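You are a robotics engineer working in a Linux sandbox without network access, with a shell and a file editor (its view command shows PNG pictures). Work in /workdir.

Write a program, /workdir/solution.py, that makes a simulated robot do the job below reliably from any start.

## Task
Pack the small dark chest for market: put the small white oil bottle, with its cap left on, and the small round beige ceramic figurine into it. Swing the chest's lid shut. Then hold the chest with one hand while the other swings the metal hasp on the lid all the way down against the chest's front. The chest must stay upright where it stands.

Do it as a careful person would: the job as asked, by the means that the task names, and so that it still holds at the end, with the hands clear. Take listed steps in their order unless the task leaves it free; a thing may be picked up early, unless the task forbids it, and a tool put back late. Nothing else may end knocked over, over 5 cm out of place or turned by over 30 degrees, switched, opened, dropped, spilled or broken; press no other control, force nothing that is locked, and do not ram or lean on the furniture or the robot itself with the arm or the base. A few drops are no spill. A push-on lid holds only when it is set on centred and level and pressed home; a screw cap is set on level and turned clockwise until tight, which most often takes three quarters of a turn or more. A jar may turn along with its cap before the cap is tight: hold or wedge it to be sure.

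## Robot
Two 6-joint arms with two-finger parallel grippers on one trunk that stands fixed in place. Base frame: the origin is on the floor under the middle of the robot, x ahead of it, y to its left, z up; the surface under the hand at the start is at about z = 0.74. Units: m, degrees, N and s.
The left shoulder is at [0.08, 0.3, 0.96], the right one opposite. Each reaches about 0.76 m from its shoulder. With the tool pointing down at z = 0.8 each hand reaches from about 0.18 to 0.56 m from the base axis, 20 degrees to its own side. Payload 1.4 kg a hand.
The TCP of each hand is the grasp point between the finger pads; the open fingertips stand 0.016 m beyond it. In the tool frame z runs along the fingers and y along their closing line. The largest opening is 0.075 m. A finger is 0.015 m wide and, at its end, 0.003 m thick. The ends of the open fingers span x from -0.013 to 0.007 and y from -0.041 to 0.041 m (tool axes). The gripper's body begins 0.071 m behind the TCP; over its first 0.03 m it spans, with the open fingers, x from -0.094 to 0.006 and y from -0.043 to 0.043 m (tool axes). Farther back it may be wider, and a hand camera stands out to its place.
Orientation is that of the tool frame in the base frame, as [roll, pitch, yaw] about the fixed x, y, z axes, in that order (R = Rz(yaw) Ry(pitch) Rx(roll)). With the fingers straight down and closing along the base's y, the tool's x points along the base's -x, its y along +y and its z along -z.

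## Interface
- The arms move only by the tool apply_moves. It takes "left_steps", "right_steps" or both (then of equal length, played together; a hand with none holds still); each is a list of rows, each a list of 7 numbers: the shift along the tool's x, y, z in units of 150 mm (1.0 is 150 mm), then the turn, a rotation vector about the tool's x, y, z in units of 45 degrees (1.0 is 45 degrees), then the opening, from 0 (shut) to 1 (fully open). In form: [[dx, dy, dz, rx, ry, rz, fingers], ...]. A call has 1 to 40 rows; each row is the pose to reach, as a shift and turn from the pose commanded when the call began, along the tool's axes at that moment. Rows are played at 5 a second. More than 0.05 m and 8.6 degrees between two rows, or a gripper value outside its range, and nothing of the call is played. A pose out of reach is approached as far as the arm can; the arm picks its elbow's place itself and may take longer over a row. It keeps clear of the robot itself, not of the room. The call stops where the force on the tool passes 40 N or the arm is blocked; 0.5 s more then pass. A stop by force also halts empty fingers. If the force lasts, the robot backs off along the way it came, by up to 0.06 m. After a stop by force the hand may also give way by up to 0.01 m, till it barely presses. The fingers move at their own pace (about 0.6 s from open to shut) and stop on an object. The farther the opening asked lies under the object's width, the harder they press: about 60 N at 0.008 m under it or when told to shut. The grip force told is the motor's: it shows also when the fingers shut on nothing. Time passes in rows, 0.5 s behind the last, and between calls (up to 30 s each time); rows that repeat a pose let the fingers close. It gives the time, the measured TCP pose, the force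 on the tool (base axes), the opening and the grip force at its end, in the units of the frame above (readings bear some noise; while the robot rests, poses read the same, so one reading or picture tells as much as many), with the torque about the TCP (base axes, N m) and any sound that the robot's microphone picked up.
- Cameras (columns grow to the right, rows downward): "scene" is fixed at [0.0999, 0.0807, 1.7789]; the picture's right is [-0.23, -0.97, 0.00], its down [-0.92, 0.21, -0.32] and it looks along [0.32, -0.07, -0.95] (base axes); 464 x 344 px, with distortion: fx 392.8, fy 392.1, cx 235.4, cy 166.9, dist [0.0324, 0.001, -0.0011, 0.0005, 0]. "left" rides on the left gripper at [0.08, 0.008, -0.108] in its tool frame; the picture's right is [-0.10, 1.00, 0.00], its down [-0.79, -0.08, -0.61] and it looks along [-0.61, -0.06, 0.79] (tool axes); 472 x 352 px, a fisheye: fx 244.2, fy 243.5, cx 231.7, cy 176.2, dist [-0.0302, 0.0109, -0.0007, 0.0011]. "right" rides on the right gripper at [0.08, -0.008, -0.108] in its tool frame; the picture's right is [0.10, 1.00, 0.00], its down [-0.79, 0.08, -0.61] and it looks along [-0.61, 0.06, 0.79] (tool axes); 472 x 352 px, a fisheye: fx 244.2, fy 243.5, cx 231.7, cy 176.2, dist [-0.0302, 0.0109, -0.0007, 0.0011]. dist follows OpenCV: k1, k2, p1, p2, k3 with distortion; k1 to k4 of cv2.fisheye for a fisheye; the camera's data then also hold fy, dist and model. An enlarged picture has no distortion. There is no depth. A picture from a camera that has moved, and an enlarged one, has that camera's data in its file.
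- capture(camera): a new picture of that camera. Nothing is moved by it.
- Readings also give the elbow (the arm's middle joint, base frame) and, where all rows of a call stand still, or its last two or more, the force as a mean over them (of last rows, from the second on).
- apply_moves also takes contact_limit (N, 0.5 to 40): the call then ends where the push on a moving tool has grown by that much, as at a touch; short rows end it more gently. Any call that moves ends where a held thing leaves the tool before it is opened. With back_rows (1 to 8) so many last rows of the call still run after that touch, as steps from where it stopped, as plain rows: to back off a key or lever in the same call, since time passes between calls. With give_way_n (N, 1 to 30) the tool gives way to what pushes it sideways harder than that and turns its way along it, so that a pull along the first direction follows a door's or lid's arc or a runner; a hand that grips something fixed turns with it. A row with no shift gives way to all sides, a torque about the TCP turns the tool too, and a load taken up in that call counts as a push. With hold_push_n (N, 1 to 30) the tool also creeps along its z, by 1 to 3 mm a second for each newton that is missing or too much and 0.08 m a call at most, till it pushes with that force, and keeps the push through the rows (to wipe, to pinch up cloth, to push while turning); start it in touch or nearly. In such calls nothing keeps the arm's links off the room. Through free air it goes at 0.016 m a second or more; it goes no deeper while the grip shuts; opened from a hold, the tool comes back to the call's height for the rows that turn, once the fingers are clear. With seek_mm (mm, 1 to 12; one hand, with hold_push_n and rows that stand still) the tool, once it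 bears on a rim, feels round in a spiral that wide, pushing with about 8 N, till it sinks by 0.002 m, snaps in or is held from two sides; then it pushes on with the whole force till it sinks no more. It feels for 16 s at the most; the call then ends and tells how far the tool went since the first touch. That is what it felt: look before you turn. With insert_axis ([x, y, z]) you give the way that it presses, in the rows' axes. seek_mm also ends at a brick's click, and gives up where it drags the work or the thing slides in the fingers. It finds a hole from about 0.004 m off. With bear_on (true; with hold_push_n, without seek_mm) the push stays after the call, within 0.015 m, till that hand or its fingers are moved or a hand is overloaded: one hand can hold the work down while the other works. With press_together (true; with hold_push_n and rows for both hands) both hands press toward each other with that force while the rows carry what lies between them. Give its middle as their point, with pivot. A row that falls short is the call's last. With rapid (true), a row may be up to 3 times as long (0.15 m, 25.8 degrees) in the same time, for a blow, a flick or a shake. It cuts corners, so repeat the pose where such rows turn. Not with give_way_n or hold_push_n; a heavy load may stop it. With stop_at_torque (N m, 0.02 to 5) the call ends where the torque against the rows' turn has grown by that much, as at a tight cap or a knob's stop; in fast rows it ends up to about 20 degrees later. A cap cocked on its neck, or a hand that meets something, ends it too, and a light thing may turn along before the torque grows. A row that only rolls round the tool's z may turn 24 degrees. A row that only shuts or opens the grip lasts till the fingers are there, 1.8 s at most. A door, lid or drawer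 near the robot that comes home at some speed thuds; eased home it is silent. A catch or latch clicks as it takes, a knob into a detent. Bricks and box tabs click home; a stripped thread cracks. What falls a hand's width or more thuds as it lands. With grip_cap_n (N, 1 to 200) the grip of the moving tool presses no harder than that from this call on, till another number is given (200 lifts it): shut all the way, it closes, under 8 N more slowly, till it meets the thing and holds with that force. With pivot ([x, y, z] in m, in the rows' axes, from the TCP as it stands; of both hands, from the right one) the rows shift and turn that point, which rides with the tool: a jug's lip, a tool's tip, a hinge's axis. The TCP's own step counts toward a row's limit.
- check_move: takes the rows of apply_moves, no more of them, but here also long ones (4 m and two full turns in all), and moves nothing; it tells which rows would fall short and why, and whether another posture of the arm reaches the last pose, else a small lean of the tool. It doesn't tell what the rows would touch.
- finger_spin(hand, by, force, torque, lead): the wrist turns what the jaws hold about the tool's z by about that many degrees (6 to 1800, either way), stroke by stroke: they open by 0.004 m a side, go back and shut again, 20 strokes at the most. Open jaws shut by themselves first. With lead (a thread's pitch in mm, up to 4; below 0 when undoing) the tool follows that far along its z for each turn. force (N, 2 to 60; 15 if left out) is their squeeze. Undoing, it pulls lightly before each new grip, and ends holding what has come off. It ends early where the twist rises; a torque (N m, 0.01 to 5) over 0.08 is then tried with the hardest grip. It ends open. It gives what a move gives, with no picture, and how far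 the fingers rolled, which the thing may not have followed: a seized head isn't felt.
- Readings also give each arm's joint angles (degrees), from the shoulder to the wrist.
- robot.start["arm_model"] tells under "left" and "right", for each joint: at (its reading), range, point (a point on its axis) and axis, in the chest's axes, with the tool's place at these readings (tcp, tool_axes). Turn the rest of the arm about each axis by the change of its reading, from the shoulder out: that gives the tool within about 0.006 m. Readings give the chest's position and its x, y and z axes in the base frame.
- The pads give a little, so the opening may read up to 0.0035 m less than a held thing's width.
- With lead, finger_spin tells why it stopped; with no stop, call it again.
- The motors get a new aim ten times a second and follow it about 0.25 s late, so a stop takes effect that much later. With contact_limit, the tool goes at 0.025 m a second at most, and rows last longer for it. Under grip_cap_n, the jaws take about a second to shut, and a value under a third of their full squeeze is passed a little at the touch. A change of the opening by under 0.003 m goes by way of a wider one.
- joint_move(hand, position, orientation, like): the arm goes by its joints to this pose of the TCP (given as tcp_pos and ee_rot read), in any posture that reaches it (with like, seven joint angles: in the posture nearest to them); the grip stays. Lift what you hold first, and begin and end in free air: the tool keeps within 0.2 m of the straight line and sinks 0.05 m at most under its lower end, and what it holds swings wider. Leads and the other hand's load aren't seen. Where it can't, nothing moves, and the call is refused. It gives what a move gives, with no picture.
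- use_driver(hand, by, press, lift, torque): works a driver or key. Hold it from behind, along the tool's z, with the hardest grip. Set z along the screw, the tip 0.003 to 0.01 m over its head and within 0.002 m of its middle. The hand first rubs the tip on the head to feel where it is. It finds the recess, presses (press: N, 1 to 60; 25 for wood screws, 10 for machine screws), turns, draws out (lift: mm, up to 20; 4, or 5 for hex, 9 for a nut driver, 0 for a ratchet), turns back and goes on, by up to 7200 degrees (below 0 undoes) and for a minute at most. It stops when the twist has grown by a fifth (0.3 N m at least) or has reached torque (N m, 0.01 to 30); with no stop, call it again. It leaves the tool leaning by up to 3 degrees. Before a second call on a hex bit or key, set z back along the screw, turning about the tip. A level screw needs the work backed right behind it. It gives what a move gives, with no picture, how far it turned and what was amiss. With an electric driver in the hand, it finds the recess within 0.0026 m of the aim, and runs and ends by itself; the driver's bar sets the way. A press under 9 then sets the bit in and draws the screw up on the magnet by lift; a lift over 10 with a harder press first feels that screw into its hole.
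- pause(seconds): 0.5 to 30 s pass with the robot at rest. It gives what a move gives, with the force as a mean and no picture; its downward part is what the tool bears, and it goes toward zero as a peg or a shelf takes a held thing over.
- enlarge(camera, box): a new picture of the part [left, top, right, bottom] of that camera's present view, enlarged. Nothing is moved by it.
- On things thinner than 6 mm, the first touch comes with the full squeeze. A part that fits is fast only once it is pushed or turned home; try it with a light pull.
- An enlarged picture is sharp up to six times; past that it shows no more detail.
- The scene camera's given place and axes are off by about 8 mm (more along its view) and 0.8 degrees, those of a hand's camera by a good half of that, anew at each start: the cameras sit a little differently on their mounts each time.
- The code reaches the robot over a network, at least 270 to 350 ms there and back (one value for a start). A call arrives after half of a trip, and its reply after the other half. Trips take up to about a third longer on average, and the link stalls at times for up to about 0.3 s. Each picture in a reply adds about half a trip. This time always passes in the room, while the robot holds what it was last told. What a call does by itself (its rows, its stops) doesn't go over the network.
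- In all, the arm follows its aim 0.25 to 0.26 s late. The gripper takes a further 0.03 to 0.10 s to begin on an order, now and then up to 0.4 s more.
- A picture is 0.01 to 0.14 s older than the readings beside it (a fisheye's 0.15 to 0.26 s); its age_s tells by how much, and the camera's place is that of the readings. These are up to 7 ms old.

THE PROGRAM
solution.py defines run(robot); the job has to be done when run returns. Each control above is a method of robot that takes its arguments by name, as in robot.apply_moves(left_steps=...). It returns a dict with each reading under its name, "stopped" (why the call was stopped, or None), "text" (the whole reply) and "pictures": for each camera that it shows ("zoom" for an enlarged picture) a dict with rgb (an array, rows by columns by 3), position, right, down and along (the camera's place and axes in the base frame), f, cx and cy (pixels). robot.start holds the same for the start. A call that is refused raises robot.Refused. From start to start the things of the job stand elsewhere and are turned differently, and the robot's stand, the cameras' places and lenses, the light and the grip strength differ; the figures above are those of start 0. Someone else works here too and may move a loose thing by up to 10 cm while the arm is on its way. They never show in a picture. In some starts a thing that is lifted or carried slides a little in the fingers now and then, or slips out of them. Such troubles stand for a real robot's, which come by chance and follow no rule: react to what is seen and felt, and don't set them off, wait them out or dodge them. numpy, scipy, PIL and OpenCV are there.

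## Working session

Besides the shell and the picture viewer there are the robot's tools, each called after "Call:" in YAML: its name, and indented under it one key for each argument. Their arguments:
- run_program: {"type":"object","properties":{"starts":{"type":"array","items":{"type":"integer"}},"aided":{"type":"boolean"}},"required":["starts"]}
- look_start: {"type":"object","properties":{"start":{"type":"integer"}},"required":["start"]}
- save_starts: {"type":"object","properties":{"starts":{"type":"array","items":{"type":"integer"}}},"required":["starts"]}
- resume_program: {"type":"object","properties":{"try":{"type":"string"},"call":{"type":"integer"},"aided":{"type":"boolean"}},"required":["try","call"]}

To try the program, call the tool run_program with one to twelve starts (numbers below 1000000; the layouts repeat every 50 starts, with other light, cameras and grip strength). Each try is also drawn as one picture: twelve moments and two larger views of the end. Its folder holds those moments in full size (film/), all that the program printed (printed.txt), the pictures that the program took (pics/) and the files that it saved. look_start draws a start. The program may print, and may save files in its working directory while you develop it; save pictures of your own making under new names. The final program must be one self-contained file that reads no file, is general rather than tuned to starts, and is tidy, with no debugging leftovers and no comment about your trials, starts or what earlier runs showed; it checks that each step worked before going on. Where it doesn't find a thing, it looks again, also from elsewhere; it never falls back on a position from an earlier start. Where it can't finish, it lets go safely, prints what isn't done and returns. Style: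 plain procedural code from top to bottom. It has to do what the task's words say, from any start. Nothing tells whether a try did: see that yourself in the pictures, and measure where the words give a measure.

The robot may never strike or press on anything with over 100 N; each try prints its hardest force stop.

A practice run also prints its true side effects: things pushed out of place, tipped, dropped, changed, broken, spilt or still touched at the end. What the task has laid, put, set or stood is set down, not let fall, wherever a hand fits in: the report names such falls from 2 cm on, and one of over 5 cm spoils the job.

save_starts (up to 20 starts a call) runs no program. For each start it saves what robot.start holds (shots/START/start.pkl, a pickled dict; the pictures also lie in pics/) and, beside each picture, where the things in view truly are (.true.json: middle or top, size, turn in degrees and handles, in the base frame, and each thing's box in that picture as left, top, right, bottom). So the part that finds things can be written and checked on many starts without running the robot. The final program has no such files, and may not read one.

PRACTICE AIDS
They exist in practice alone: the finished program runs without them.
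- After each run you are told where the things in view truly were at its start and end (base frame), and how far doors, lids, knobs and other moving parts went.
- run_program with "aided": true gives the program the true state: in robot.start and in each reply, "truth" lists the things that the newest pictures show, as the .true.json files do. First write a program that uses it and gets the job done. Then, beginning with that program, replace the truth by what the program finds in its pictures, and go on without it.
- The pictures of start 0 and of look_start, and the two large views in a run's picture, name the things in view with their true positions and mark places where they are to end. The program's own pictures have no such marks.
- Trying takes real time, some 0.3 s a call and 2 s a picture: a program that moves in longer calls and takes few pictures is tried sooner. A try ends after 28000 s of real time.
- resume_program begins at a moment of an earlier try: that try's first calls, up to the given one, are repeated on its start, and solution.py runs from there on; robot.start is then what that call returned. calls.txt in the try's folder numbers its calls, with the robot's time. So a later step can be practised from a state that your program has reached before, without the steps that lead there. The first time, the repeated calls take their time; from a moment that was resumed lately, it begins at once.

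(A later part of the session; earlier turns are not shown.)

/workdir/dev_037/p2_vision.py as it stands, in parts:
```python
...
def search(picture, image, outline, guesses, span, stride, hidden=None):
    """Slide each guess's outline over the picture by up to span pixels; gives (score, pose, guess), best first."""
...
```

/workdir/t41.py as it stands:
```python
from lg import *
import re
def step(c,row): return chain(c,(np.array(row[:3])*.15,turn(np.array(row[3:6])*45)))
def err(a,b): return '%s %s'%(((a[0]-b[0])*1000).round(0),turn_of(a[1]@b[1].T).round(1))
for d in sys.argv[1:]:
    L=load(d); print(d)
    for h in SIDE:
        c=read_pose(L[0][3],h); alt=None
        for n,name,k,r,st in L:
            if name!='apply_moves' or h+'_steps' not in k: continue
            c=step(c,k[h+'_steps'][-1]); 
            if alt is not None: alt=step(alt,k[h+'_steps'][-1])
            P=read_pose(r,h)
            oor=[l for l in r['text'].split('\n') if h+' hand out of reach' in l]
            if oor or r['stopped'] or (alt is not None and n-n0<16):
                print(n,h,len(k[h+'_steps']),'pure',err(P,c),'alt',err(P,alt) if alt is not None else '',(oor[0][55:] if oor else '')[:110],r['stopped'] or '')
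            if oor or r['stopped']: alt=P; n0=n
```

Call:
run_program:
  starts: [34,84,23,73,89,86,52,56]
  aided: true

```text
start 34: the program ran to its end; ended at 345 s after 149 calls; force stops 0; side effects: none; picture: runs/039_start34/film.png
truly, at the start (base frame, m): cream hen figurine middle [0.499, 0.281, 0.777], turned -153.0 degrees; small dark chest middle [0.466, 0.064, 0.807], turned -90.0 degrees; small oil bottle middle [0.432, -0.106, 0.781], turned -90.0 degrees; chest lid middle [0.55, 0.064, 0.922], turned to 100.0 degrees (shut 0.0, open 100.0); chest hasp middle [0.572, 0.064, 1.0], turned to 120.0 degrees (shut 0.0, open 120.0); lid middle [0.432, -0.106, 0.818], turned -90.0 degrees; wire bow middle [0.648, 0.3, 0.75], turned -90.0 degrees; marker pen middle [0.63, -0.206, 0.749], turned -82.0 degrees; front end fondant slice middle [0.41, 0.735, 0.784], turned -90.0 degrees
truly, at the end (base frame, m): small dark chest middle [0.466, 0.062, 0.807], turned -90.0 degrees; chest lid middle [0.472, 0.062, 0.896], turned to -0.0 degrees (shut 0.0, open 100.0); chest hasp middle [0.417, 0.062, 0.854], turned to -0.0 degrees (shut 0.0, open 120.0); front end fondant slice middle [0.41, 0.735, 0.784], turned -90.0 degrees; second fondant slice middle [0.45, 0.735, 0.784], turned -90.0 degrees; third fondant slice middle [0.49, 0.735, 0.784], turned -90.0 degrees; kitchen scale middle [0.44, -0.735, 0.749], turned -90.0 degrees; green plastic board middle [0.49, 0.735, 0.746], turned -90.0 degrees; rear end fondant slice middle [0.53, 0.735, 0.784], turned -90.0 degrees
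truly, parts that move: chest lid turns from 0 (shut) to 100 (open) degrees: 100 at the start, -0 to 100 on the way, -0 at the end; chest hasp turns from 0 (shut) to 120 (open) degrees: 120 at the start, -0 to 120 on the way, -0 at the end; taped carton front flap turns from 0 (shut) to 150 (open) degrees: -0 at the start, -0 to -0 on the way, -0 at the end; opened carton left flap turns from 0 (shut) to 150 (open) degrees: -0 at the start, -0 to -0 on the way, -0 at the end; opened carton front flap turns from 0 (shut) to 150 (open) degrees: -0 at the start, -0 to -0 on the way, -0 at the end
packing the figurine: the figurine is no longer where it was seen
Done.

start 84: the program ran to its end; ended at 328 s after 140 calls; force stops 0; side effects: none; picture: runs/039_start84/film.png
truly, at the start (base frame, m): cream hen figurine middle [0.499, 0.281, 0.777], turned -153.0 degrees; small dark chest middle [0.466, 0.064, 0.807], turned -90.0 degrees; small oil bottle middle [0.432, -0.106, 0.781], turned -90.0 degrees; chest lid middle [0.55, 0.064, 0.922], turned to 100.0 degrees (shut 0.0, open 100.0); chest hasp middle [0.572, 0.064, 1.0], turned to 120.0 degrees (shut 0.0, open 120.0); lid middle [0.432, -0.106, 0.818], turned -90.0 degrees; wire bow middle [0.648, 0.3, 0.75], turned -90.0 degrees; marker pen middle [0.63, -0.206, 0.749], turned -82.0 degrees
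truly, at the end (base frame, m): small dark chest middle [0.464, 0.063, 0.807], turned -89.0 degrees; chest lid middle [0.47, 0.063, 0.896], turned to -0.0 degrees (shut 0.0, open 100.0); chest hasp middle [0.415, 0.062, 0.854], turned to -0.0 degrees (shut 0.0, open 120.0); third fondant slice middle [0.49, 0.735, 0.784], turned -90.0 degrees; green plastic board middle [0.49, 0.735, 0.746], turned -90.0 degrees; kitchen scale middle [0.44, -0.735, 0.749], turned -90.0 degrees; rear end fondant slice middle [0.53, 0.735, 0.784], turned -90.0 degrees
truly, parts that move: chest lid turns from 0 (shut) to 100 (open) degrees: 100 at the start, -0 to 100 on the way, -0 at the end; chest hasp turns from 0 (shut) to 120 (open) degrees: 120 at the start, -0 to 120 on the way, -0 at the end; kitchen scale tare button slides from 0 (shut) to 2 (open) mm: -0 at the start, -0 to -0 on the way, -0 at the end; opened carton left flap turns from 0 (shut) to 150 (open) degrees: -0 at the start, -0 to -0 on the way, -0 at the end; opened carton front flap turns from 0 (shut) to 150 (open) degrees: -0 at the start, -0 to -0 on the way, -0 at the end; opened carton right flap turns from 0 (shut) to 150 (open) degrees: -0 at the start, -0 to -0 on the way, -0 at the end
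Done.

start 23: the program ran to its end; ended at 314 s after 140 calls; force stops 0; side effects: none; picture: runs/039_start23/film.png
truly, at the start (base frame, m): cream hen figurine middle [0.499, 0.173, 0.777], turned -18.0 degrees; small dark chest middle [0.442, -0.05, 0.807], turned -90.0 degrees; small oil bottle middle [0.408, -0.22, 0.781], turned -90.0 degrees; chest lid middle [0.526, -0.05, 0.922], turned to 100.0 degrees (shut 0.0, open 100.0); chest hasp middle [0.548, -0.05, 1.0], turned to 120.0 degrees (shut 0.0, open 120.0); lid middle [0.408, -0.22, 0.818], turned -90.0 degrees; marker pen middle [0.606, -0.32, 0.749], turned -82.0 degrees; wire bow middle [0.698, 0.25, 0.75], turned -90.0 degrees; front end fondant slice middle [0.46, 0.685, 0.784], turned -90.0 degrees; second fondant slice middle [0.5, 0.685, 0.784], turned -90.0 degrees; third fondant slice middle [0.54, 0.685, 0.784], turned -90.0 degrees; green plastic board middle [0.54, 0.685, 0.746], turned -90.0 degrees; rear end fondant slice middle [0.58, 0.685, 0.784], turned -90.0 degrees
truly, at the end (base frame, m): small dark chest middle [0.441, -0.05, 0.807], turned -90.0 degrees; chest lid middle [0.447, -0.05, 0.896], turned to -0.0 degrees (shut 0.0, open 100.0); chest hasp middle [0.392, -0.05, 0.854], turned to -0.0 degrees (shut 0.0, open 120.0); front end fondant slice middle [0.46, 0.685, 0.784], turned -90.0 degrees; second fondant slice middle [0.5, 0.685, 0.784], turned -90.0 degrees; third fondant slice middle [0.54, 0.685, 0.784], turned -90.0 degrees; green plastic board middle [0.54, 0.685, 0.746], turned -90.0 degrees; kitchen scale middle [0.49, -0.785, 0.749], turned -90.0 degrees; rear end fondant slice middle [0.58, 0.685, 0.784], turned -90.0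 degrees
truly, parts that move: chest lid turns from 0 (shut) to 100 (open) degrees: 100 at the start, -0 to 100 on the way, -0 at the end; chest hasp turns from 0 (shut) to 120 (open) degrees: 120 at the start, -0 to 120 on the way, -0 at the end; kitchen scale tare button slides from 0 (shut) to 2 (open) mm: -0 at the start, -0 to -0 on the way, -0 at the end; opened carton front flap turns from 0 (shut) to 150 (open) degrees: -0 at the start, -0 to -0 on the way, -0 at the end; opened carton left flap turns from 0 (shut) to 150 (open) degrees: -0 at the start, -0 to -0 on the way, -0 at the end
Done.

start 73: the program ran to its end; ended at 308 s after 134 calls; force stops 0; side effects: none; picture: runs/039_start73/film.png
truly, at the start (base frame, m): cream hen figurine middle [0.499, 0.173, 0.777], turned -18.0 degrees; small dark chest middle [0.442, -0.05, 0.807], turned -90.0 degrees; small oil bottle middle [0.408, -0.22, 0.781], turned -90.0 degrees; chest lid middle [0.526, -0.05, 0.922], turned to 100.0 degrees (shut 0.0, open 100.0); chest hasp middle [0.548, -0.05, 1.0], turned to 120.0 degrees (shut 0.0, open 120.0); lid middle [0.408, -0.22, 0.818], turned -90.0 degrees; marker pen middle [0.606, -0.32, 0.749], turned -82.0 degrees; wire bow middle [0.698, 0.25, 0.75], turned -90.0 degrees; front end fondant slice middle [0.46, 0.685, 0.784], turned -90.0 degrees; second fondant slice middle [0.5, 0.685, 0.784], turned -90.0 degrees; third fondant slice middle [0.54, 0.685, 0.784], turned -90.0 degrees; green plastic board middle [0.54, 0.685, 0.746], turned -90.0 degrees; rear end fondant slice middle [0.58, 0.685, 0.784], turned -90.0 degrees
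truly, at the end (base frame, m): small dark chest middle [0.441, -0.051, 0.807], turned -90.0 degrees; chest lid middle [0.447, -0.051, 0.896], turned to -0.0 degrees (shut 0.0, open 100.0); chest hasp middle [0.392, -0.051, 0.854], turned to -0.0 degrees (shut 0.0, open 120.0); front end fondant slice middle [0.46, 0.685, 0.784], turned -90.0 degrees; second fondant slice middle [0.5, 0.685, 0.784], turned -90.0 degrees; third fondant slice middle [0.54, 0.685, 0.784], turned -90.0 degrees; green plastic board middle [0.54, 0.685, 0.746], turned -90.0 degrees; rear end fondant slice middle [0.58, 0.685, 0.784], turned -90.0 degrees; kitchen scale middle [0.49, -0.785, 0.749], turned -90.0 degrees
truly, parts that move: chest lid turns from 0 (shut) to 100 (open) degrees: 100 at the start, -0 to 100 on the way, -0 at the end; chest hasp turns from 0 (shut) to 120 (open) degrees: 120 at the start, -0 to 120 on the way, -0 at the end; opened carton front flap turns from 0 (shut) to 150 (open) degrees: -0 at the start, -0 to -0 on the way, -0 at the end; opened carton left flap turns from 0 (shut) to 150 (open) degrees: -0 at the start, -0 to -0 on the way, -0 at the end; kitchen scale tare button slides from 0 (shut) to 2 (open) mm: -0 at the start, -0 to -0 on the way, -0 at the end
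Done.

start 89: the program ran to its end; ended at 397 s after 173 calls; force stops 0; side effects: none; picture: runs/039_start89/film.png
truly, at the start (base frame, m): cream hen figurine middle [0.448, 0.245, 0.777], turned 124.0 degrees; small dark chest middle [0.528, 0.05, 0.807], turned -90.0 degrees; small oil bottle middle [0.494, -0.12, 0.781], turned -90.0 degrees; chest lid middle [0.612, 0.05, 0.922], turned to 100.0 degrees (shut 0.0, open 100.0); chest hasp middle [0.634, 0.05, 1.0], turned to 120.0 degrees (shut 0.0, open 120.0); lid middle [0.494, -0.12, 0.818], turned -90.0 degrees; wire bow middle [0.648, 0.35, 0.75], turned -90.0 degrees; marker pen middle [0.692, -0.22, 0.749], turned -82.0 degrees; kitchen scale middle [0.44, -0.685, 0.749], turned -90.0 degrees; top wax paper sheet middle [0.714, -0.543, 0.741]; middle wax paper sheet middle [0.713, -0.545, 0.741]; bottom wax paper sheet middle [0.712, -0.547, 0.74]
truly, at the end (base frame, m): small dark chest middle [0.526, 0.053, 0.807], turned -92.0 degrees; chest lid middle [0.532, 0.053, 0.896], turned to -0.0 degrees (shut 0.0, open 100.0); chest hasp middle [0.476, 0.054, 0.854], turned to -0.0 degrees (shut 0.0, open 120.0); front end fondant slice middle [0.41, 0.785, 0.784], turned -90.0 degrees; kitchen scale middle [0.44, -0.685, 0.749], turned -90.0 degrees; second fondant slice middle [0.45, 0.785, 0.784], turned -90.0 degrees; third fondant slice middle [0.49, 0.785, 0.784], turned -90.0 degrees; green plastic board middle [0.49, 0.785, 0.746], turned -90.0 degrees; rear end fondant slice middle [0.53, 0.785, 0.784], turned -90.0 degrees
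truly, parts that move: chest lid turns from 0 (shut) to 100 (open) degrees: 100 at the start, -0 to 100 on the way, -0 at the end; chest hasp turns from 0 (shut) to 120 (open) degrees: 120 at the start, -0 to 120 on the way, -0 at the end; opened carton front flap turns from 0 (shut) to 150 (open) degrees: -0 at the start, -0 to -0 on the way, -0 at the end; opened carton left flap turns from 0 (shut) to 150 (open) degrees: -0 at the start, -0 to -0 on the way, -0 at the end; kitchen scale tare button slides from 0 (shut) to 2 (open) mm: -0 at the start, -0 to -0 on the way, -0 at the end; opened carton right flap turns from 0 (shut) to 150 (open) degrees: -0 at the start, -0 to -0 on the way, -0 at the end; opened carton torn flap turns from 0 (shut) to 150 (open) degrees: -0 at the start, -0 to -0 on the way, -0 at the end
Done.

start 86: the program ran to its end; ended at 399 s after 166 calls; force stops 0; side effects: none; picture: runs/039_start86/film.png
truly, at the start (base frame, m): cream hen figurine middle [0.469, 0.29, 0.777], turned -166.0 degrees; small dark chest middle [0.38, 0.133, 0.807], turned -80.0 degrees; small oil bottle middle [0.382, -0.073, 0.781], turned -90.0 degrees; chest lid middle [0.463, 0.147, 0.922], turned to 100.0 degrees (shut 0.0, open 100.0); chest hasp middle [0.484, 0.151, 1.0], turned to 120.0 degrees (shut 0.0, open 120.0); wire bow middle [0.598, 0.3, 0.75], turned -90.0 degrees; lid middle [0.382, -0.073, 0.818], turned -90.0 degrees; marker pen middle [0.58, -0.173, 0.749], turned -82.0 degrees; top wax paper sheet middle [0.664, -0.593, 0.741]; middle wax paper sheet middle [0.663, -0.595, 0.741]; bottom wax paper sheet middle [0.662, -0.597, 0.74]; second fondant slice middle [0.4, 0.735, 0.784], turned -90.0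 degrees; opened carton front flap middle [0.838, -0.283, 0.985], turned to -0.0 degrees (shut 0.0, open 150.0)
truly, at the end (base frame, m): small dark chest middle [0.376, 0.132, 0.807], turned -79.0 degrees; chest lid middle [0.382, 0.133, 0.896], turned to -0.0 degrees (shut 0.0, open 100.0); chest hasp middle [0.327, 0.123, 0.854], turned to -0.0 degrees (shut 0.0, open 120.0); front end fondant slice middle [0.36, 0.735, 0.784], turned -90.0 degrees; second fondant slice middle [0.4, 0.735, 0.784], turned -90.0 degrees; third fondant slice middle [0.44, 0.735, 0.784], turned -90.0 degrees; kitchen scale middle [0.39, -0.735, 0.749], turned -90.0 degrees; green plastic board middle [0.44, 0.735, 0.746], turned -90.0 degrees; rear end fondant slice middle [0.48, 0.735, 0.784], turned -90.0 degrees; kitchen scale tare button middle [0.314, -0.79, 0.759], slid to -0.0 (shut 0.0, open 0.002)
truly, parts that move: chest lid turns from 0 (shut) to 100 (open) degrees: 100 at the start, -0 to 100 on the way, -0 at the end; chest hasp turns from 0 (shut) to 120 (open) degrees: 120 at the start, -0 to 120 on the way, -0 at the end; opened carton front flap turns from 0 (shut) to 150 (open) degrees: -0 at the start, -0 to -0 on the way, -0 at the end; taped carton front flap turns from 0 (shut) to 150 (open) degrees: -0 at the start, -0 to -0 on the way, -0 at the end; kitchen scale tare button slides from 0 (shut) to 2 (open) mm: -0 at the start, -0 to -0 on the way, -0 at the end
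Done.

start 52: the program ran to its end; ended at 327 s after 139 calls; force stops 0; side effects: none; picture: runs/039_start52/film.png
truly, at the start (base frame, m): cream hen figurine middle [0.466, 0.138, 0.777], turned 156.0 degrees; small dark chest middle [0.405, -0.05, 0.807], turned -90.0 degrees; small oil bottle middle [0.371, -0.22, 0.781], turned -90.0 degrees; chest lid middle [0.489, -0.05, 0.922], turned to 100.0 degrees (shut 0.0, open 100.0); chest hasp middle [0.511, -0.05, 1.0], turned to 120.0 degrees (shut 0.0, open 120.0); lid middle [0.371, -0.22, 0.818], turned -90.0 degrees; marker pen middle [0.569, -0.32, 0.749], turned -82.0 degrees; wire bow middle [0.648, 0.25, 0.75], turned -90.0 degrees; front end fondant slice middle [0.41, 0.685, 0.784], turned -90.0 degrees; second fondant slice middle [0.45, 0.685, 0.784], turned -90.0 degrees; third fondant slice middle [0.49, 0.685, 0.784], turned -90.0 degrees; rear end fondant slice middle [0.53, 0.685, 0.784], turned -90.0 degrees; green plastic board middle [0.49, 0.685, 0.746], turned -90.0 degrees
truly, at the end (base frame, m): small dark chest middle [0.404, -0.048, 0.807], turned -90.0 degrees; chest lid middle [0.41, -0.049, 0.896], turned to -0.0 degrees (shut 0.0, open 100.0); chest hasp middle [0.355, -0.048, 0.854], turned to -0.0 degrees (shut 0.0, open 120.0); kitchen scale middle [0.44, -0.785, 0.749], turned -90.0 degrees
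truly, parts that move: chest lid turns from 0 (shut) to 100 (open) degrees: 100 at the start, -0 to 100 on the way, -0 at the end; chest hasp turns from 0 (shut) to 120 (open) degrees: 120 at the start, -0 to 120 on the way, -0 at the end; kitchen scale tare button slides from 0 (shut) to 2 (open) mm: -0 at the start, -0 to -0 on the way, -0 at the end; taped carton front flap turns from 0 (shut) to 150 (open) degrees: -0 at the start, -0 to -0 on the way, -0 at the end
Done.

start 56: the program ran to its end; ended at 364 s after 153 calls; force stops 0; side effects: none; picture: runs/039_start56/film.png
truly, at the start (base frame, m): cream hen figurine middle [0.628, 0.117, 0.777], turned -89.0 degrees; small dark chest middle [0.431, 0.038, 0.807], turned -132.0 degrees; small oil bottle middle [0.384, -0.086, 0.781], turned -135.0 degrees; chest lid middle [0.493, -0.019, 0.922], turned to 100.0 degrees (shut 0.0, open 100.0); chest hasp middle [0.509, -0.034, 1.0], turned to 120.0 degrees (shut 0.0, open 120.0); marker pen middle [0.453, -0.296, 0.749], turned -127.0 degrees; lid middle [0.384, -0.086, 0.818], turned -135.0 degrees; opened carton front flap middle [0.569, -0.545, 0.985], turned to -0.0 degrees (shut 0.0, open 150.0); opened carton left flap middle [0.636, -0.521, 0.989], turned to -0.0 degrees (shut 0.0, open 150.0); opened fondant carton middle [0.643, -0.612, 0.863], turned -132.0 degrees; blue liner sheet middle [0.643, -0.612, 0.973]; top wax paper sheet middle [0.227, -0.641, 0.741]; middle wax paper sheet middle [0.225, -0.642, 0.741]; bottom wax paper sheet middle [0.223, -0.643, 0.74]; opened carton right flap middle [0.6, -0.66, 0.989], turned to -0.0 degrees (shut 0.0, open 150.0)
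truly, at the end (base frame, m): small dark chest middle [0.431, 0.044, 0.807], turned -133.0 degrees; chest lid middle [0.435, 0.04, 0.896], turned to -0.0 degrees (shut 0.0, open 100.0); chest hasp middle [0.395, 0.078, 0.854], turned to -0.0 degrees (shut 0.0, open 120.0); top wax paper sheet middle [0.227, -0.641, 0.741]; middle wax paper sheet middle [0.225, -0.642, 0.741]; bottom wax paper sheet middle [0.223, -0.643, 0.74]; yellow-ended wooden block middle [0.21, -0.807, 0.797], turned -180.0 degrees; plain wooden block middle [0.202, -0.82, 0.759], turned 178.0 degrees; opened carton front flap middle [0.569, -0.545, 0.985], turned to -0.0 degrees (shut 0.0, open 150.0); kitchen scale middle [-0.067, -0.548, 0.749], turned -135.0 degrees; marker pen middle [0.453, -0.296, 0.749], turned -127.0 degrees; opened carton right flap middle [0.6, -0.66, 0.989], turned to -0.0 degrees (shut 0.0, open 150.0); opened carton left flap middle [0.636, -0.521, 0.989], turned to -0.0 degrees (shut 0.0, open 150.0); blue liner sheet middle [0.643, -0.612, 0.973]
truly, parts that move: chest lid turns from 0 (shut) to 100 (open) degrees: 100 at the start, -0 to 100 on the way, -0 at the end; chest hasp turns from 0 (shut) to 120 (open) degrees: 120 at the start, -0 to 120 on the way, -0 at the end; opened carton front flap turns from 0 (shut) to 150 (open) degrees: -0 at the start, -0 to -0 on the way, -0 at the end; opened carton left flap turns from 0 (shut) to 150 (open) degrees: -0 at the start, -0 to -0 on the way, -0 at the end; opened carton right flap turns from 0 (shut) to 150 (open) degrees: -0 at the start, -0 to -0 on the way, -0 at the end
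Done.
```

```bash
cd /workdir && python3 sm.py 039
```

```text
039_start23 Done. moved2 rel [12 -31 15.8] -77.4 49.5 z4/t3 rel [7.4 16 17.7] -0.294 36 z7/t5 br0 bl-3 bl-1 bl1 h0
039_start34 Done. moved3 rel [12.7 -33.9 7.9] -69.5 31.6 z1/t4 
   !54  packing the figurine the figurine is no longer where it was seen
   rel [8.6 12 18.2] 1.2 32.7 z8/t3 thud@117 br0 bl-3 (row 1: the arm can't take that pose from this posture; short by 0.0 m and 4.0 degrees)@144 h0
039_start52 Done. moved3 rel [0 -35 7] -89.2 35.2 z1/t1 (row 1: the arm can't take that pose from this posture; short by 0.0 m and 3.0 degrees)@42 rel [4.6 12 22.4] 1.79 33.5 z13/t3 br0 bl-3 bl-1 bl1 bl3 h1.5
039_start56 Done. moved6 rel [0 -39.9 9.8] 49.9 26.6 z2/t14 rel [-3.9 0.4 51.4] 31.2 33.8 z43/t11 br0 bl-3 bl-1 bl1 bl3 h0
039_start73 Done. moved2 rel [20 -31 22.5] -19 44.6 z13/t1 rel [3.4 16 21.9] 0616 36.1 z14/t4 br0 bl-3 bl-1 bl1 h0
039_start84 Done. moved5 rel [12.7 -33.9 8.3] -74.5 40.3 z1/t3 rel [8.6 12 18.6] -0.245 33.6 z10/t4 thud@105 br0 bl-3 bl-1 bl1 bl3 (row 1: the arm can't take that pose from this posture; short by 0.0 m and 4.0 degrees)@135 h0
039_start86 Done. moved5 rel [-0 -35 7] -77 25.7 z1/t1 rel [2 12 23.2] 16.9 29.7 z13/t8 bl0 br-3 br-1 br1 br3 h0
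039_start89 Done. moved5 rel [16 -31 21.6] -17.3 43.5 z14/t2 rel [2 20 20.8] 1.45 34.5 z10/t1 br0 bl-3 bl-1 bl1 h0
```

View /workdir/runs/039_start34/film.png

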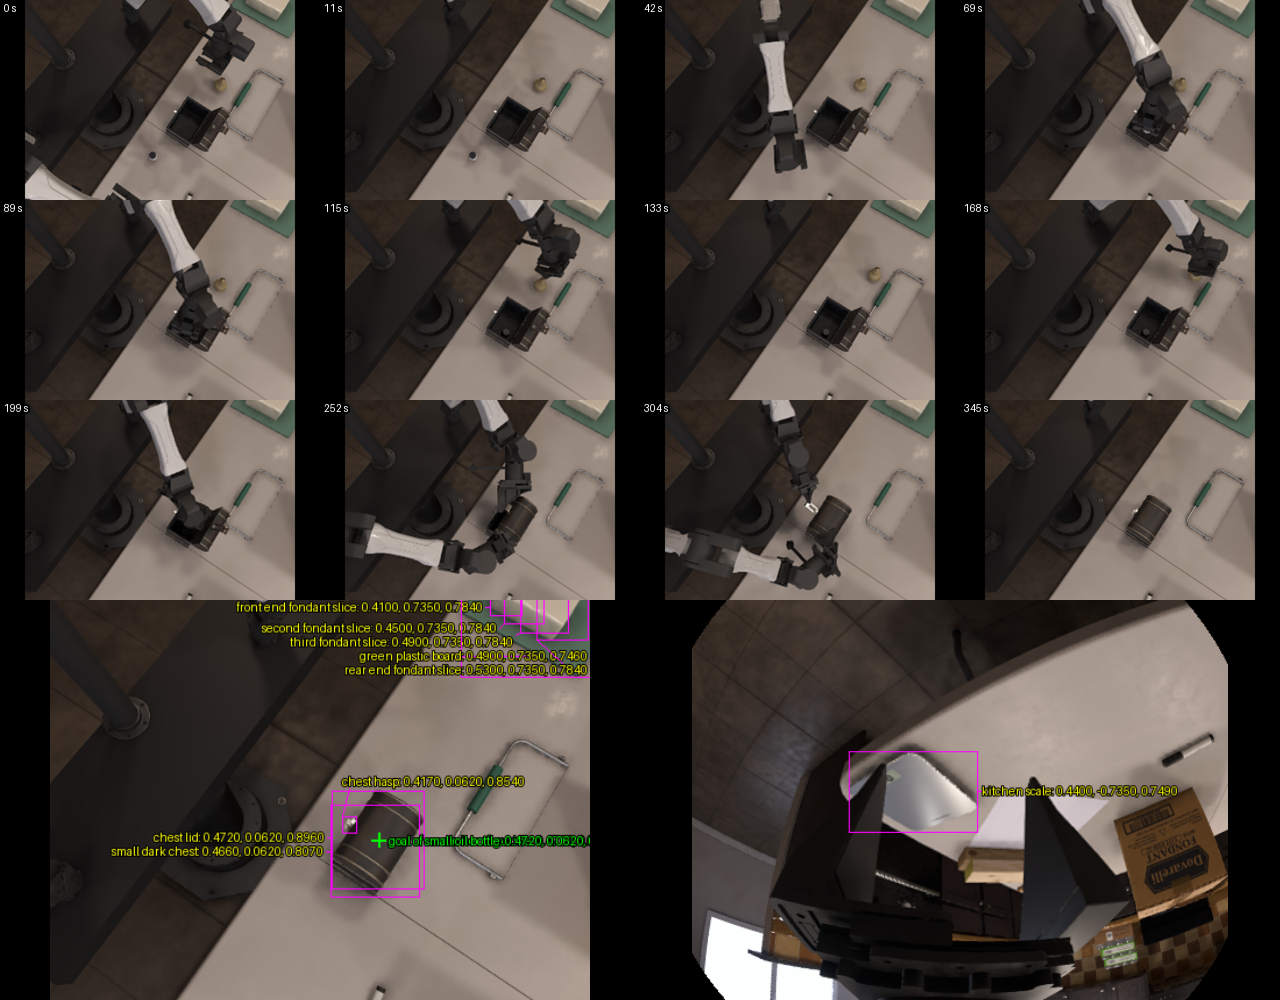

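```bash
cd /workdir && python3 t41.py runs/039_start34 runs/039_start52 runs/039_start84 | cut -c1-230; python3 lg.py runs/039_start34 141 147; python3 lg.py runs/039_start52 38 44; sed -n '/packing the figurine/,/shutting/p' runs/039_start56/notes.txt | cut -c1-200; grep -n "plan grip\|release" runs/0*_start6/notes.txt | cut -c1-150 | tail -20
```

```text
runs/039_start34
144 right 6 pure [11.  0. 24.] [ 1.9 -3.4 -1.4] alt  an: row 1 (row 1: the arm can't take that pose from this posture; short by 0.0 m and 4.0 degrees) 
145 right 7 pure [ -3.   2. -10.] [ 1.5 -2.5 -1.5] alt [ -9.   4. -34.] [-0.3  1.  -0.1]  
147 right 26 pure [-16.   9. -35.] [ 2.2 -2.9 -1. ] alt [ -7.   5. -25.] [0.3 0.6 0.4]  
runs/039_start52
42 left 6 pure [  6. -10.  20.] [-2.9 -2.  -0.6] alt  n: row 1 (row 1: the arm can't take that pose from this posture; short by 0.0 m and 3.0 degrees) 
43 left 11 pure [-6.  6. -7.] [-2.3 -1.1 -0.7] alt [ -8.  10. -28.] [ 0.6  0.9 -0.1]  
45 left 28 pure [ -2.   7. -35.] [-3.  -1.8 -1. ] alt [ -9.   7. -20.] [-0.   0.2 -0.4]  
51 left 20 pure [ 0.  3. -0.] [-3.1 -2.6  0.1] alt [ -5.   9. -12.] [-0.2 -0.5  0.7]  
54 left 6 pure [ 2. -1. -2.] [-2.8 -2.6 -0.5] alt [ -6.   9. -13.] [ 0.1 -0.5  0.2]  
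56 left 3 pure [ 5. -2. -2.] [-2.8 -2.8 -0.8] alt [ -5.  10. -13.] [ 0.1 -0.8 -0.1]  
runs/039_start84
135 right 6 pure [15. -5. 25.] [ 2.  -3.5 -1.9] alt  an: row 1 (row 1: the arm can't take that pose from this posture; short by 0.0 m and 4.0 degrees) 
136 right 7 pure [-2. -1. -4.] [ 1.7 -2.5 -1.8] alt [-12.   7. -29.] [-0.3  1.   0.1]  
138 right 26 pure [-23.  10. -34.] [ 2.5 -3.3 -1.5] alt [-14.  10. -23.] [0.6 0.1 0.4]  
141 left 3 t 324.8 [-83.1   6.   83.9]  -36/ 55 F [-4.9, 1.6, 1.4] o 0.0007 [-32.  21. 127. -18.  -5.   1.]
142 left 4 t 326.4 [-124.     6.8   90.8]  -35/ 55 F [3.0, -1.4, -1.5] o 0.0007 [-37.  14. 135. -21.   0.  -2.]
143 right 2 t 327.7 [ 42.3 -47.4 156.9]   70/ 84 F [2.2, 0.1, 4.3] o 0.0598 [ 20.  46.  93. -46.  50.  49.]
144 right 6 t 329.3 [ 43.7 -48.3 159.7]   70/ 84 F [1.4, 1.2, -0.1] o 0.0751 [ 20.  46.  93. -46.  50.  49.]
145 right 7 t 331.5 [  68.  -109.4  168.1]   70/ 79 F [3.3, 0.5, -3.2] o 0.0751 [ 12.  43.  89. -29.  58.  46.]
146 left 25 t 337.5 [-242.9  458.   218.5]   44/ 20 F [-1.3, -3.8, -1.8] o 0.0007 [ 54.  -2. 101.  66.  -5.   8.]
147 right 26 t 343.6 [-255.1 -581.7  222.5]  -48/ 20 F [-0.6, 2.2, -0.6] o 0.0751 [-56. -12. 102.  68.   7. -15.]
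38 left 3 t 84.0 [  1.  -34.7  91.3]  -89/ 36 F [1.1, 0.7, 1.8] o 0.0226 [-43.  43.  69.  37. -27.  42.]
39 left 2 t 85.3 [  2.3 -33.6  90.9]  -90/ 36 F [-4.9, 3.4, 0.4] o 0.0226 [-43.  43.  68.  38. -27.  43.]
40 left 2 t 86.5 [  0.7 -34.9  90.6]  -90/ 36 F [-3.9, 3.4, 2.3] o 0.0226 [-43.  43.  68.  38. -27.  42.]
41 left 2 t 88.0 [  2.  -34.1  90.4]  -90/ 36 F [-1.8, 1.1, 2.7] o 0.0226 [-43.  44.  68.  38. -27.  42.]
42 left 6 t 90.0 [  2.  -34.2  91.5]  -90/ 36 F [1.0, 0.0, 0.7] o 0.0296 [-43.  43.  68.  38. -27.  42.]
43 left 11 t 93.1 [  3.8 -32.3 189.2]  -90/ 35 F [0.0, -0.4, -1.3] o 0.0296 [-43.  39.  53.  59. -27.  43.]
56 t118 ===== packing the figurine
57 t118 lids ((100 0.832 167) (90 0.586 112) (80 0.653 111) (70 0.604 77.9) (0 0.655 62.9))
57 t118 scene chest [434.6 53.5 740.0] -42 0.832 100
59 t118 sight figurine scene ([627.8 137.2 735.9] [0.009 0.000 1.000]) 0.947 65.4 
59 t118 plan grip figurine left 0.0549 [-16.0 54.3 59.6 26.2 0.0 -0.0] -16 40
61 t148 sight chest left [-3.8 8.3 -10.0] [-0.1 2.1 4.0] 0.687 20.6
62 t148 sight figurine left ([635.2 114.5 741.7] [-0.007 -0.044 0.999]) 0.824 75 
62 t148 plan grip figurine left 0.0606 [-15.5 55.4 59.8 21.1 -12.4 12.7] -33.1 45
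63 t165 go left [-2.1 1.3 -2.5] 0.339 0
64 t165 sight figurine left ([632.9 114.5 742.3] [-0.003 -0.047 0.999]) 0.772 74.9 
65 t167 go left [-0.132 -0.637 -1.057] 0.279 0
66 t167 sight figurine left ([632.2 111.2 742.6] [-0.026 -0.026 0.999]) 0.734 69.7 
70 t173 go left [1.212 0.851 1.911] 0.315 2
71 t177       TRUTH fig [86.2 192.0 38.0] tilt 0
71 t177 gripped 0.0252 [39.6 0.5 47.1] [-0.704 -0.032 -0.710]
72 t179       TRUTH fig [76.8 187.6 51.0] tilt 2
73 t179 sight figurine left ([622.3 114.8 757.7] [0.001 -0.022 1.000]) 0.894 72.4 
73 t179 held [1.837 0.196 -0.345] [-0.696 -0.027 -0.717] 0.0252
74 t188       TRUTH fig [-23.2 22.1 209.0] tilt 16
75 t188 sight chest left [-4.1 23.6 -1.2] [-0.7 2.5 0.2] 0.867 111
76 t191       TRUTH fig [-1.4 6.8 198.0] tilt 13
76 t191 go left [-1.2 -2.3 1.1] 0.68 0
77 t191 sight chest left [0.2 2.5 -2.4] [-0.614 -0.146 -0.629] 0.891 88.2
78 t191 sight figurine left ([429.9 54.2 904.4] [0.198 0.146 0.969]) 0.976 81 
78 t191 held [1.137 -0.314 -1.279] [-0.716 -0.033 -0.697] 0.0252
78 t191 release [-3.9 0.4 51.4] 31.2 33.8
79 t196       TRUTH fig [-4.1 8.4 177.0] tilt 11
80 t197       TRUTH fig [-0.6 8.9 181.0] tilt 11
80 t197 go left [1.843 0.549 -0.210] 0.0961 1
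81 t197 sight chest left [-0.729 -1.623 -0.636] [0.219 0.030 -0.200] 0.773 83.5
82 t200       TRUTH fig [0.2 9.6 163.0] tilt 11
83 t201       TRUTH fig [-6.2 9.2 163.0] tilt 11
84 t202       TRUTH fig [-2.0 9.0 166.0] tilt 11
84 t202 go left [-0.686 -0.374 0.456] 0.327 2
85 t202 sight chest left [1.129 1.112 -0.481] [0.194 0.426 0.237] 0.786 89.6
86 t205       TRUTH fig [-2.7 8.3 128.0] tilt 11
86 t205 go left [-1.657 -0.162 1.075] 0.299 0
87 t205 sight chest left [0.671 1.139 -0.089] [-0.100 0.289 0.121] 0.649 80.4
88 t207       TRUTH fig [-4.9 7.7 95.0] tilt 11
89 t209       TRUTH fig [-2.7 8.3 95.0] tilt 10
90 t210       TRUTH fig [-6.2 9.2 96.0] tilt 10
91 t211       TRUTH fig [-2.0 9.0 97.0] tilt 10
91 t211 go left [-0.086 -0.123 -0.814] 0.227 2
92 t211 sight chest left [-1.203 0.160 -0.934] [0.101 -0.440 0.391] 0.633 67.1
93 t214       TRUTH fig [-3.5 7.7 85.0] tilt 11
94 t215       TRUTH fig [-4.9 7.7 87.0] tilt 11
95 t216       TRUTH fig [-0.6 7.5 87.0] tilt 11
95 t216 go left [0.012 -0.162 -0.348] 0.254 2
96 t216 sight chest left [-1.680 -1.395 0.654] [0.010 0.026 0.319] 0.706 76.9
96 t216 letgo figurine
97 t219       TRUTH bottle [24.6 16.8 22.0] tilt 90 fig [-19.8 -7.1 54.0] tilt 31
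99 t222 sight chest left [1.623 0.119 0.985] [-0.286 -0.294 -0.811] 0.801 102
101 t229 lids ((100 0.827 168) (90 0.589 112) (80 0.652 113) (70 0.659 85.1) (0 0.678 63.1))
101 t229 scene chest [435.0 53.6 740.0] -42 0.827 100
102 t229 sight figurine scene ([427.9 56.5 746.9] [0.023 0.027 0.999]) 0.788 37.1 inside
102 t229 ===== shutting the lid
runs/016_start6/notes.txt:15:13 t32 plan grip bottle right 0.0159 [30.3 16.0 120.1 4.0 -0.2 0.2] 30 40
runs/016_start6/notes.txt:21:18 t46 plan grip bottle right 0.0159 [30.2 15.9 120.1 4.0 -0.2 0.2] 29.9 40
runs/016_start6/notes.txt:27:23 t62 plan grip bottle right 0.0159 [30.2 15.9 120.1 4.0 -0.2 0.3] 29.9 40
runs/017_start6/notes.txt:15:13 t32 plan grip bottle right 0.0147 [30.2 16.0 120.0 4.0 -0.0 0.0] 30.2 40
runs/017_start6/notes.txt:18:16 t49 plan grip bottle right 0.015 [29.6 15.3 120.4 4.3 -0.0 0.0] 29.6 40
runs/017_start6/notes.txt:33:27 t74 release [0.0 -39.9 9.8] 49.7 27.4
runs/017_start6/notes.txt:64:53 t107 plan grip figurine left 0.0171 [-19.0 62.2 44.1 33.7 0.0 -0.0] -19 40
runs/017_start6/notes.txt:67:56 t157 plan grip figurine left 0.0168 [-18.3 56.7 54.0 29.2 0.0 0.0] -18.3 40
runs/017_start6/notes.txt:82:69 t193 release [3.4 12.0 21.6] -42.9 35.8
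runs/036_start6/notes.txt:17:17 t25 plan grip bottle right 0.0147 [29.9 16.0 120.0 4.0 -0.0 0.0] 29.9 40
runs/036_start6/notes.txt:20:20 t49 plan grip bottle right 0.02 [29.5 15.5 120.7 3.7 0.0 0.0] 29.5 40
runs/036_start6/notes.txt:39:35 t79 release [0.0 -39.9 9.8] 49.5 27.4
runs/036_start6/notes.txt:68:57 t113 plan grip figurine left 0.0188 [-19.0 56.0 62.5 11.4 -0.0 -0.0] -19 50
runs/036_start6/notes.txt:71:60 t133 plan grip figurine left 0.0223 [-18.3 57.3 53.5 29.1 -0.0 0.0] -18.3 40
runs/036_start6/notes.txt:79:66 t149 plan grip figurine left 0.0229 [-12.0 59.7 49.0 31.3 0.0 -0.0] -12 40
runs/036_start6/notes.txt:82:69 t168 plan grip figurine left 0.0571 [-10.8 55.9 56.4 27.8 -0.0 0.0] -10.8 40
runs/036_start6/notes.txt:101:85 t202 release [3.4 12.0 20.3] -45.3 35.1
```

```bash
cd /workdir && cat > t44.py <<'EOF'
import glob,re,sys
for f in sorted(glob.glob(sys.argv[1]+'/notes.txt')):
    z={}; out=[]; 
    for l in open(f):
        w=l.split()
        if 'TRUTH' in l:
            for k in('bottle','fig'):
                m=re.search(k+r' \[(\S+) (\S+) (\S+)\] tilt (\d+)',l)
                if m: z[k]=(round(float(m[1])),round(float(m[2])),round(float(m[3])),int(m[4]))
        elif len(w)>2 and w[2]=='letgo': out.append('%s%s'%(w[3][0],z.get('bottle' if w[3]=='bottle' else 'fig')))
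        elif '===== packing the fig' in l: out.append('-> %s |'%(z.get('bottle'),))
        elif '===== shutting' in l: out.append('-> %s b%s'%(z.get('fig'),z.get('bottle')))
    print(f.split('/')[1],*out)
EOF
python3 t44.py 'runs/0[23]*' | grep -v "^03[0-58]" | cut -c1-200
```

```text
021_start11 b(0, -37, 49, 1) -> (0, -37, 48, 0) | f(4, 12, 55, 3) -> (9, 12, 44, 0) b(-1, -37, 48, 0)
021_start12 b(22, -38, 59, 3) -> (24, -38, 48, 0) | f(16, 10, 57, 10) -> (7, 10, 44, 0) b(24, -40, 48, 0)
021_start13 b(17, -34, 56, 2) -> (16, -33, 48, 0) | f(2, 16, 50, 4) -> (7, 14, 44, 0) b(16, -34, 48, 0)
021_start14 b(20, -34, 57, 1) -> (18, -36, 48, 0) | f(7, 9, 53, 3) -> (9, 6, 44, 0) b(19, -36, 48, 0)
021_start15 b(11, -34, 49, 6) -> (13, -38, 48, 0) | f(8, 12, 55, 4) -> (7, 12, 44, 0) b(13, -38, 48, 0)
021_start16 b(16, -33, 58, 2) -> (14, -32, 48, 0) | f(3, 15, 57, 4) -> (9, 15, 44, 0) b(15, -30, 48, 0)
021_start17 b(18, -32, 59, 1) -> (24, -26, 48, 0) | f(5, 17, 57, 1) -> (0, 19, 44, 0) b(24, -26, 48, 0)
021_start8 b(1, -27, 49, 1) -> (2, -27, 48, 0) | f(8, 20, 56, 4) -> (10, 20, 44, 0) b(2, -27, 48, 0)
022_start0 b(0, -30, 57, 13) -> (-1, -41, 48, 0) | f(6, 14, 56, 4) -> (3, 14, 44, 0) b(-1, -41, 48, 0)
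022_start12 b(16, -31, 58, 1) -> (16, -31, 48, 0) | f(17, 15, 48, 10) -> (5, 13, 44, 0) b(17, -31, 48, 0)
022_start14 b(20, -33, 57, 0) -> (19, -43, 48, 0) | f(1, 10, 57, 4) -> (9, 12, 44, 0) b(19, -43, 48, 0)
022_start17 b(12, -31, 61, 1) -> (12, -30, 48, 0) | f(8, 15, 53, 0) -> (8, 15, 44, 0) b(12, -30, 48, 0)
022_start2 b(9, -34, 49, 3) -> (9, -36, 48, 0) | f(11, 11, 55, 3) -> (9, 10, 44, 0) b(9, -36, 48, 0)
022_start35 b(21, -30, 66, 4) -> (25, -29, 48, 0) | f(1, 20, 57, 46) -> (9, 19, 46, 57) b(25, -30, 48, 0)
022_start36 b(4, -35, 48, 0) -> (4, -36, 48, 0) | f(158, 296, 42, 16) f(8, 14, 55, 7) -> (2, 14, 44, 0) b(4, -36, 48, 0)
022_start8 b(9, -36, 55, 6) -> (4, -38, 48, 0) | f(2, 13, 56, 3) -> (9, 14, 44, 0) b(3, -38, 48, 0)
023_start18 b(17, -32, 67, 3) -> (21, -33, 48, 0) | f(10, 15, 55, 4) -> (4, 16, 44, 0) b(21, -33, 48, 0)
023_start19 b(21, -33, 56, 1) -> (22, -32, 48, 0) | f(7, 16, 53, 5) -> (3, 16, 44, 0) b(22, -32, 48, 0)
023_start20 b(14, -35, 49, 7) -> (15, -40, 48, 0) | f(3, 12, 56, 3) -> (8, 12, 44, 0) b(15, -39, 48, 0)
023_start21 b(2, -34, 57, 5) -> (-3, -36, 48, 0) | f(7, 13, 56, 4) -> (9, 17, 44, 0) b(-4, -36, 48, 0)
023_start22 b(1, -31, 50, 5) -> (1, -35, 48, 0) | f(11, 16, 50, 4) -> (8, 14, 44, 0) b(1, -35, 48, 0)
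023_start33 b(18, -32, 66, 3) -> (16, -32, 48, 0) | f(15, 15, 64, 10) -> (9, 15, 44, 0) b(16, -32, 48, 0)
023_start35 b(18, -33, 69, 2) -> (18, -39, 48, 0) | f(11, 12, 54, 12) -> (2, 12, 44, 0) b(18, -39, 48, 0)
023_start37 b(20, -31, 69, 1) -> (19, -31, 48, 0) | f(11, 17, 69, 11) -> (3, 16, 44, 0) b(19, -31, 48, 0)
026_start19
027_start35
028_start21
029_start23 b(9, -32, 55, 2) -> (11, -31, 48, 0) | f(8, 22, 54, 1) -> (7, 21, 44, 0) b(11, -31, 48, 0)
029_start24 b(21, -32, 61, 1) -> (21, -34, 48, 0) | f(12, 16, 55, 4) -> (12, 16, 44, 0) b(21, -34, 48, 0)
029_start25 b(17, -30, 58, 1) -> (16, -30, 48, 0) | f(-4, 15, 53, 1) -> (-8, 19, 44, 0) b(17, -30, 48, 0)
029_start26 b(4, -30, 49, 1) -> (5, -30, 48, 0) | f(8, 16, 54, 4) -> (13, 16, 44, 0) b(5, -30, 48, 0)
029_start27 b(-6, -36, 49, 1) -> (-4, -35, 48, 0) | f(10, 12, 55, 4) -> (7, 12, 44, 0) b(-4, -35, 48, 0)
029_start28 b(-1, -35, 49, 1) -> (-1, -34, 48, 0) |
029_start29 b(12, -34, 49, 7) -> (16, -37, 48, 0) | f(3, 12, 54, 3) -> (8, 11, 44, 0) b(16, -37, 48, 0)
029_start30 b(19, -33, 60, 1) -> (19, -32, 48, 0) | f(7, 15, 52, 4) -> (4, 15, 44, 0) b(19, -32, 48, 0)
036_start27 b(-2, -40, 49, 1) -> (0, -39, 48, 0) | f(6, 13, 53, 3) -> (8, 15, 44, 0) b(-1, -39, 48, 0)
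036_start28 b(1, -38, 49, 1) -> (0, -37, 48, 0) | f(6, 13, 56, 7) -> (8, 14, 44, 0) b(0, -37, 48, 0)
036_start31 b(18, -30, 64, 6) -> (15, -29, 48, 0) | f(12, 14, 54, 8) -> (1, 13, 44, 0) b(15, -29, 48, 0)
036_start32 b(11, -31, 56, 1) -> (-1, -33, 48, 0) | f(13, 17, 57, 2) -> (11, 16, 44, 0) b(-1, -33, 48, 0)
036_start34 b(6, -33, 49, 2) -> (8, -33, 48, 0) | f(8, 16, 53, 0) -> (7, 16, 44, 0) b(8, -33, 48, 0)
036_start38 b(12, -36, 55, 3) -> (-1, -39, 48, 0) | f(12, 14, 51, 4) -> (5, 14, 44, 0) b(-1, -39, 48, 0)
036_start39 b(11, -34, 49, 1) -> (12, -33, 48, 0) |
036_start6 b(0, -29, 50, 13) -> (-1, -38, 48, 0) | f(7, 11, 54, 4) -> (2, 12, 44, 0) b(-1, -38, 48, 0)
037_start31 b(22, -31, 58, 1) -> (20, -29, 48, 0) | f(6, 16, 58, 12) -> (-4, 17, 44, 0) b(20, -29, 48, 0)
037_start34 b(14, -32, 50, 8) -> (16, -37, 48, 0) | f(4, 11, 55, 3) -> (9, 11, 44, 0) b(16, -37, 48, 0)
037_start36 b(5, -36, 52, 1) -> (5, -37, 48, 0) | f(8, 12, 56, 4) -> (11, 12, 44, 0) b(5, -37, 48, 0)
037_start39 b(11, -35, 51, 2) -> (12, -35, 48, 0) | f(7, 17, 54, 3) -> (13, 18, 44, 0) b(12, -35, 48, 0)
037_start51 b(9, -32, 50, 6) -> (10, -36, 48, 0) | f(8, 12, 59, 4) -> (12, 13, 44, 0) b(10, -36, 48, 0)
037_start53 b(1, -30, 49, 1) -> (1, -30, 48, 0) | f(6, 13, 51, 7) -> (-1, 15, 44, 0) b(1, -30, 48, 0)
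037_start54 b(12, -32, 49, 1) -> (13, -31, 48, 0) | f(7, 13, 54, 2) -> (8, 12, 44, 0) b(13, -31, 48, 0)
037_start55 b(19, -34, 57, 1) -> (18, -32, 48, 0) | f(6, 17, 50, 5) -> (2, 18, 44, 0) b(18, -32, 48, 0)
039_start23 b(12, -31, 52, 3) -> (11, -29, 48, 0) | f(11, 18, 51, 5) -> (6, 20, 44, 0) b(11, -29, 48, 0)
039_start34 b(13, -33, 49, 4) -> (13, -34, 48, 0) | f(9, 12, 52, 3) -> (15, 12, 44, 0) b(14, -34, 48, 0)
039_start52 b(3, -37, 49, 1) -> (4, -37, 48, 0) | f(6, 11, 57, 3) -> (10, 11, 44, 0) b(4, -37, 48, 0)
039_start56 b(2, -26, 50, 14) -> (3, 14, 22, 90) | f(-1, 8, 87, 11) -> (-20, -7, 54, 31) b(25, 17, 22, 90)
039_start73 b(21, -31, 61, 1) -> (22, -30, 48, 0) | f(9, 16, 58, 4) -> (4, 15, 44, 0) b(22, -30, 48, 0)
039_start84 b(10, -35, 49, 3) -> (11, -37, 48, 0) | f(8, 11, 54, 4) -> (14, 11, 44, 0) b(11, -37, 48, 0)
039_start86 b(-2, -32, 49, 1) -> (-2, -32, 48, 0) | f(2, 13, 57, 8) -> (7, 11, 44, 0) b(-2, -32, 48, 0)
039_start89 b(17, -30, 62, 2) -> (16, -29, 48, 0) | f(6, 21, 54, 1) -> (7, 21, 44, 0) b(16, -29, 48, 0)
```

```bash
cd /workdir && cat t13.py; cat v1.py | head -40; ls shots | tr '\n' ' '
```

```text
from v1 import *
def mkrig(C):
    return SimpleNamespace(chest=C,lid=100,drift={h:(np.zeros(3),np.eye(3)) for h in SIDE},seen={},load=None)
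def ht(C,R): z=C[1].T@R[:,2]; return '%3.0f/%2.0f'%(heading_of(z),np.degrees(np.arccos(-z[2])))
if __name__=='__main__':
 for s in (map(int,sys.argv[1:]) if sys.argv[1:] else range(40)):
    T=truthS(s); C=true_chest(T); rig=mkrig(C); line='%2d %s'%(s,C[0][:2].round(2)); t0=time.time()
    for th,nm in((BOTTLE,'small oil bottle'),(FIGURINE,'cream hen figurine')): rig.seen[th.name]=(th,(np.array([*T[nm]['centre'][:2],TABLE]),np.eye(3)))
    for th in(BOTTLE,FIGURINE):
        P=rig.seen[th.name][1]
        h,g=plan_grip(rig,th,P,SIDE); held=seen_from(g,P); c,rel=plan_release(rig,h,th,held,th.grip_width)
        Q=chain(rel,held); rig.seen[th.name]=(th,Q)
        line+=' | %s %s c%.3f b%2.0f put %s at %s b%2.0f'%(h[0],ht(C,g[1]),NOTES[-1][3],NOTES[-1][4][2],ht(C,rel[1]),(into(C,Q[0])*1000-[0,0,8]).round().astype(int),joints_for(h,rel)[2])
    A,B=plan_closing(rig,'right','left'),plan_closing(rig,'left','right'); p=min(A,B,key=lambda p:p.cost)
    print(line,'|',p.front[0],'%.3f %.3f'%(A.cost,B.cost),' '.join(ht(C,getattr(p,k)[1][1]) for k in('push','hold','lower','swing','press')),'%.0fs'%(time.time()-t0))
import pickle,json,glob,time,sys
import numpy as np
np.set_printoptions(suppress=True,linewidth=170)
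exec(''.join(open(f).read() for f in sorted(glob.glob('dev/p[0-9]_*.py'))))
NOTES=[]
def note(*a): NOTES.append(a)
def show(*a): pass
def truthS(s):
    T={}
    for c in ['scene','left','right']:
        for t in json.load(open(f'shots/{s}/pics/000_{c}.true.json'))['things']: T.setdefault(t['name'],t)
    return T
def true_chest(T):
    c=T['small dark chest']; R=yaw(c['yaw']+90)
    return np.array([*c['centre'][:2],0.74])+R@[0.006,0,0],R
def pose_of(r,h): return np.array(r[h+'_tcp_pos'],float),Rotation.from_euler('xyz',r[h+'_ee_rot'],degrees=True).as_matrix()
def overlay(pic,outline,pose,hidden=None,s=2,g=.7,im=None,col=(0,255,0)):
    if im is None:
        im=(255*(pic['rgb']/255.)**g).astype('uint8')
        if hidden is not None: im[hidden,0]=np.minimum(255,im[hidden,0].astype(int)+40)
        im=cv2.resize(im,None,fx=s,fy=s,interpolation=cv2.INTER_CUBIC)
    _,px,n=draw_outline(pic,outline,pose,hidden)
    for p in px: cv2.circle(im,tuple(np.round(((p+.5)*s-.5)*8).astype(int)),9,col,-1,cv2.LINE_AA,3)
    return im
def sheet(ims,out,cols):
    h=max(i.shape[0] for i in ims);w=max(i.shape[1] for i in ims)
    M=np.zeros((h*((len(ims)+cols-1)//cols),w*cols,3),'uint8')
    for k,i in enumerate(ims): M[k//cols*h:k//cols*h+i.shape[0],k%cols*w:k%cols*w+i.shape[1]]=i
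    cv2.imwrite(out,M[...,::-1])
0 1 10 11 12 13 14 15 16 17 18 19 2 20 21 22 23 24 25 26 27 28 29 3 30 31 32 33 34 35 36 37 38 39 4 5 6 7 8 9 
```

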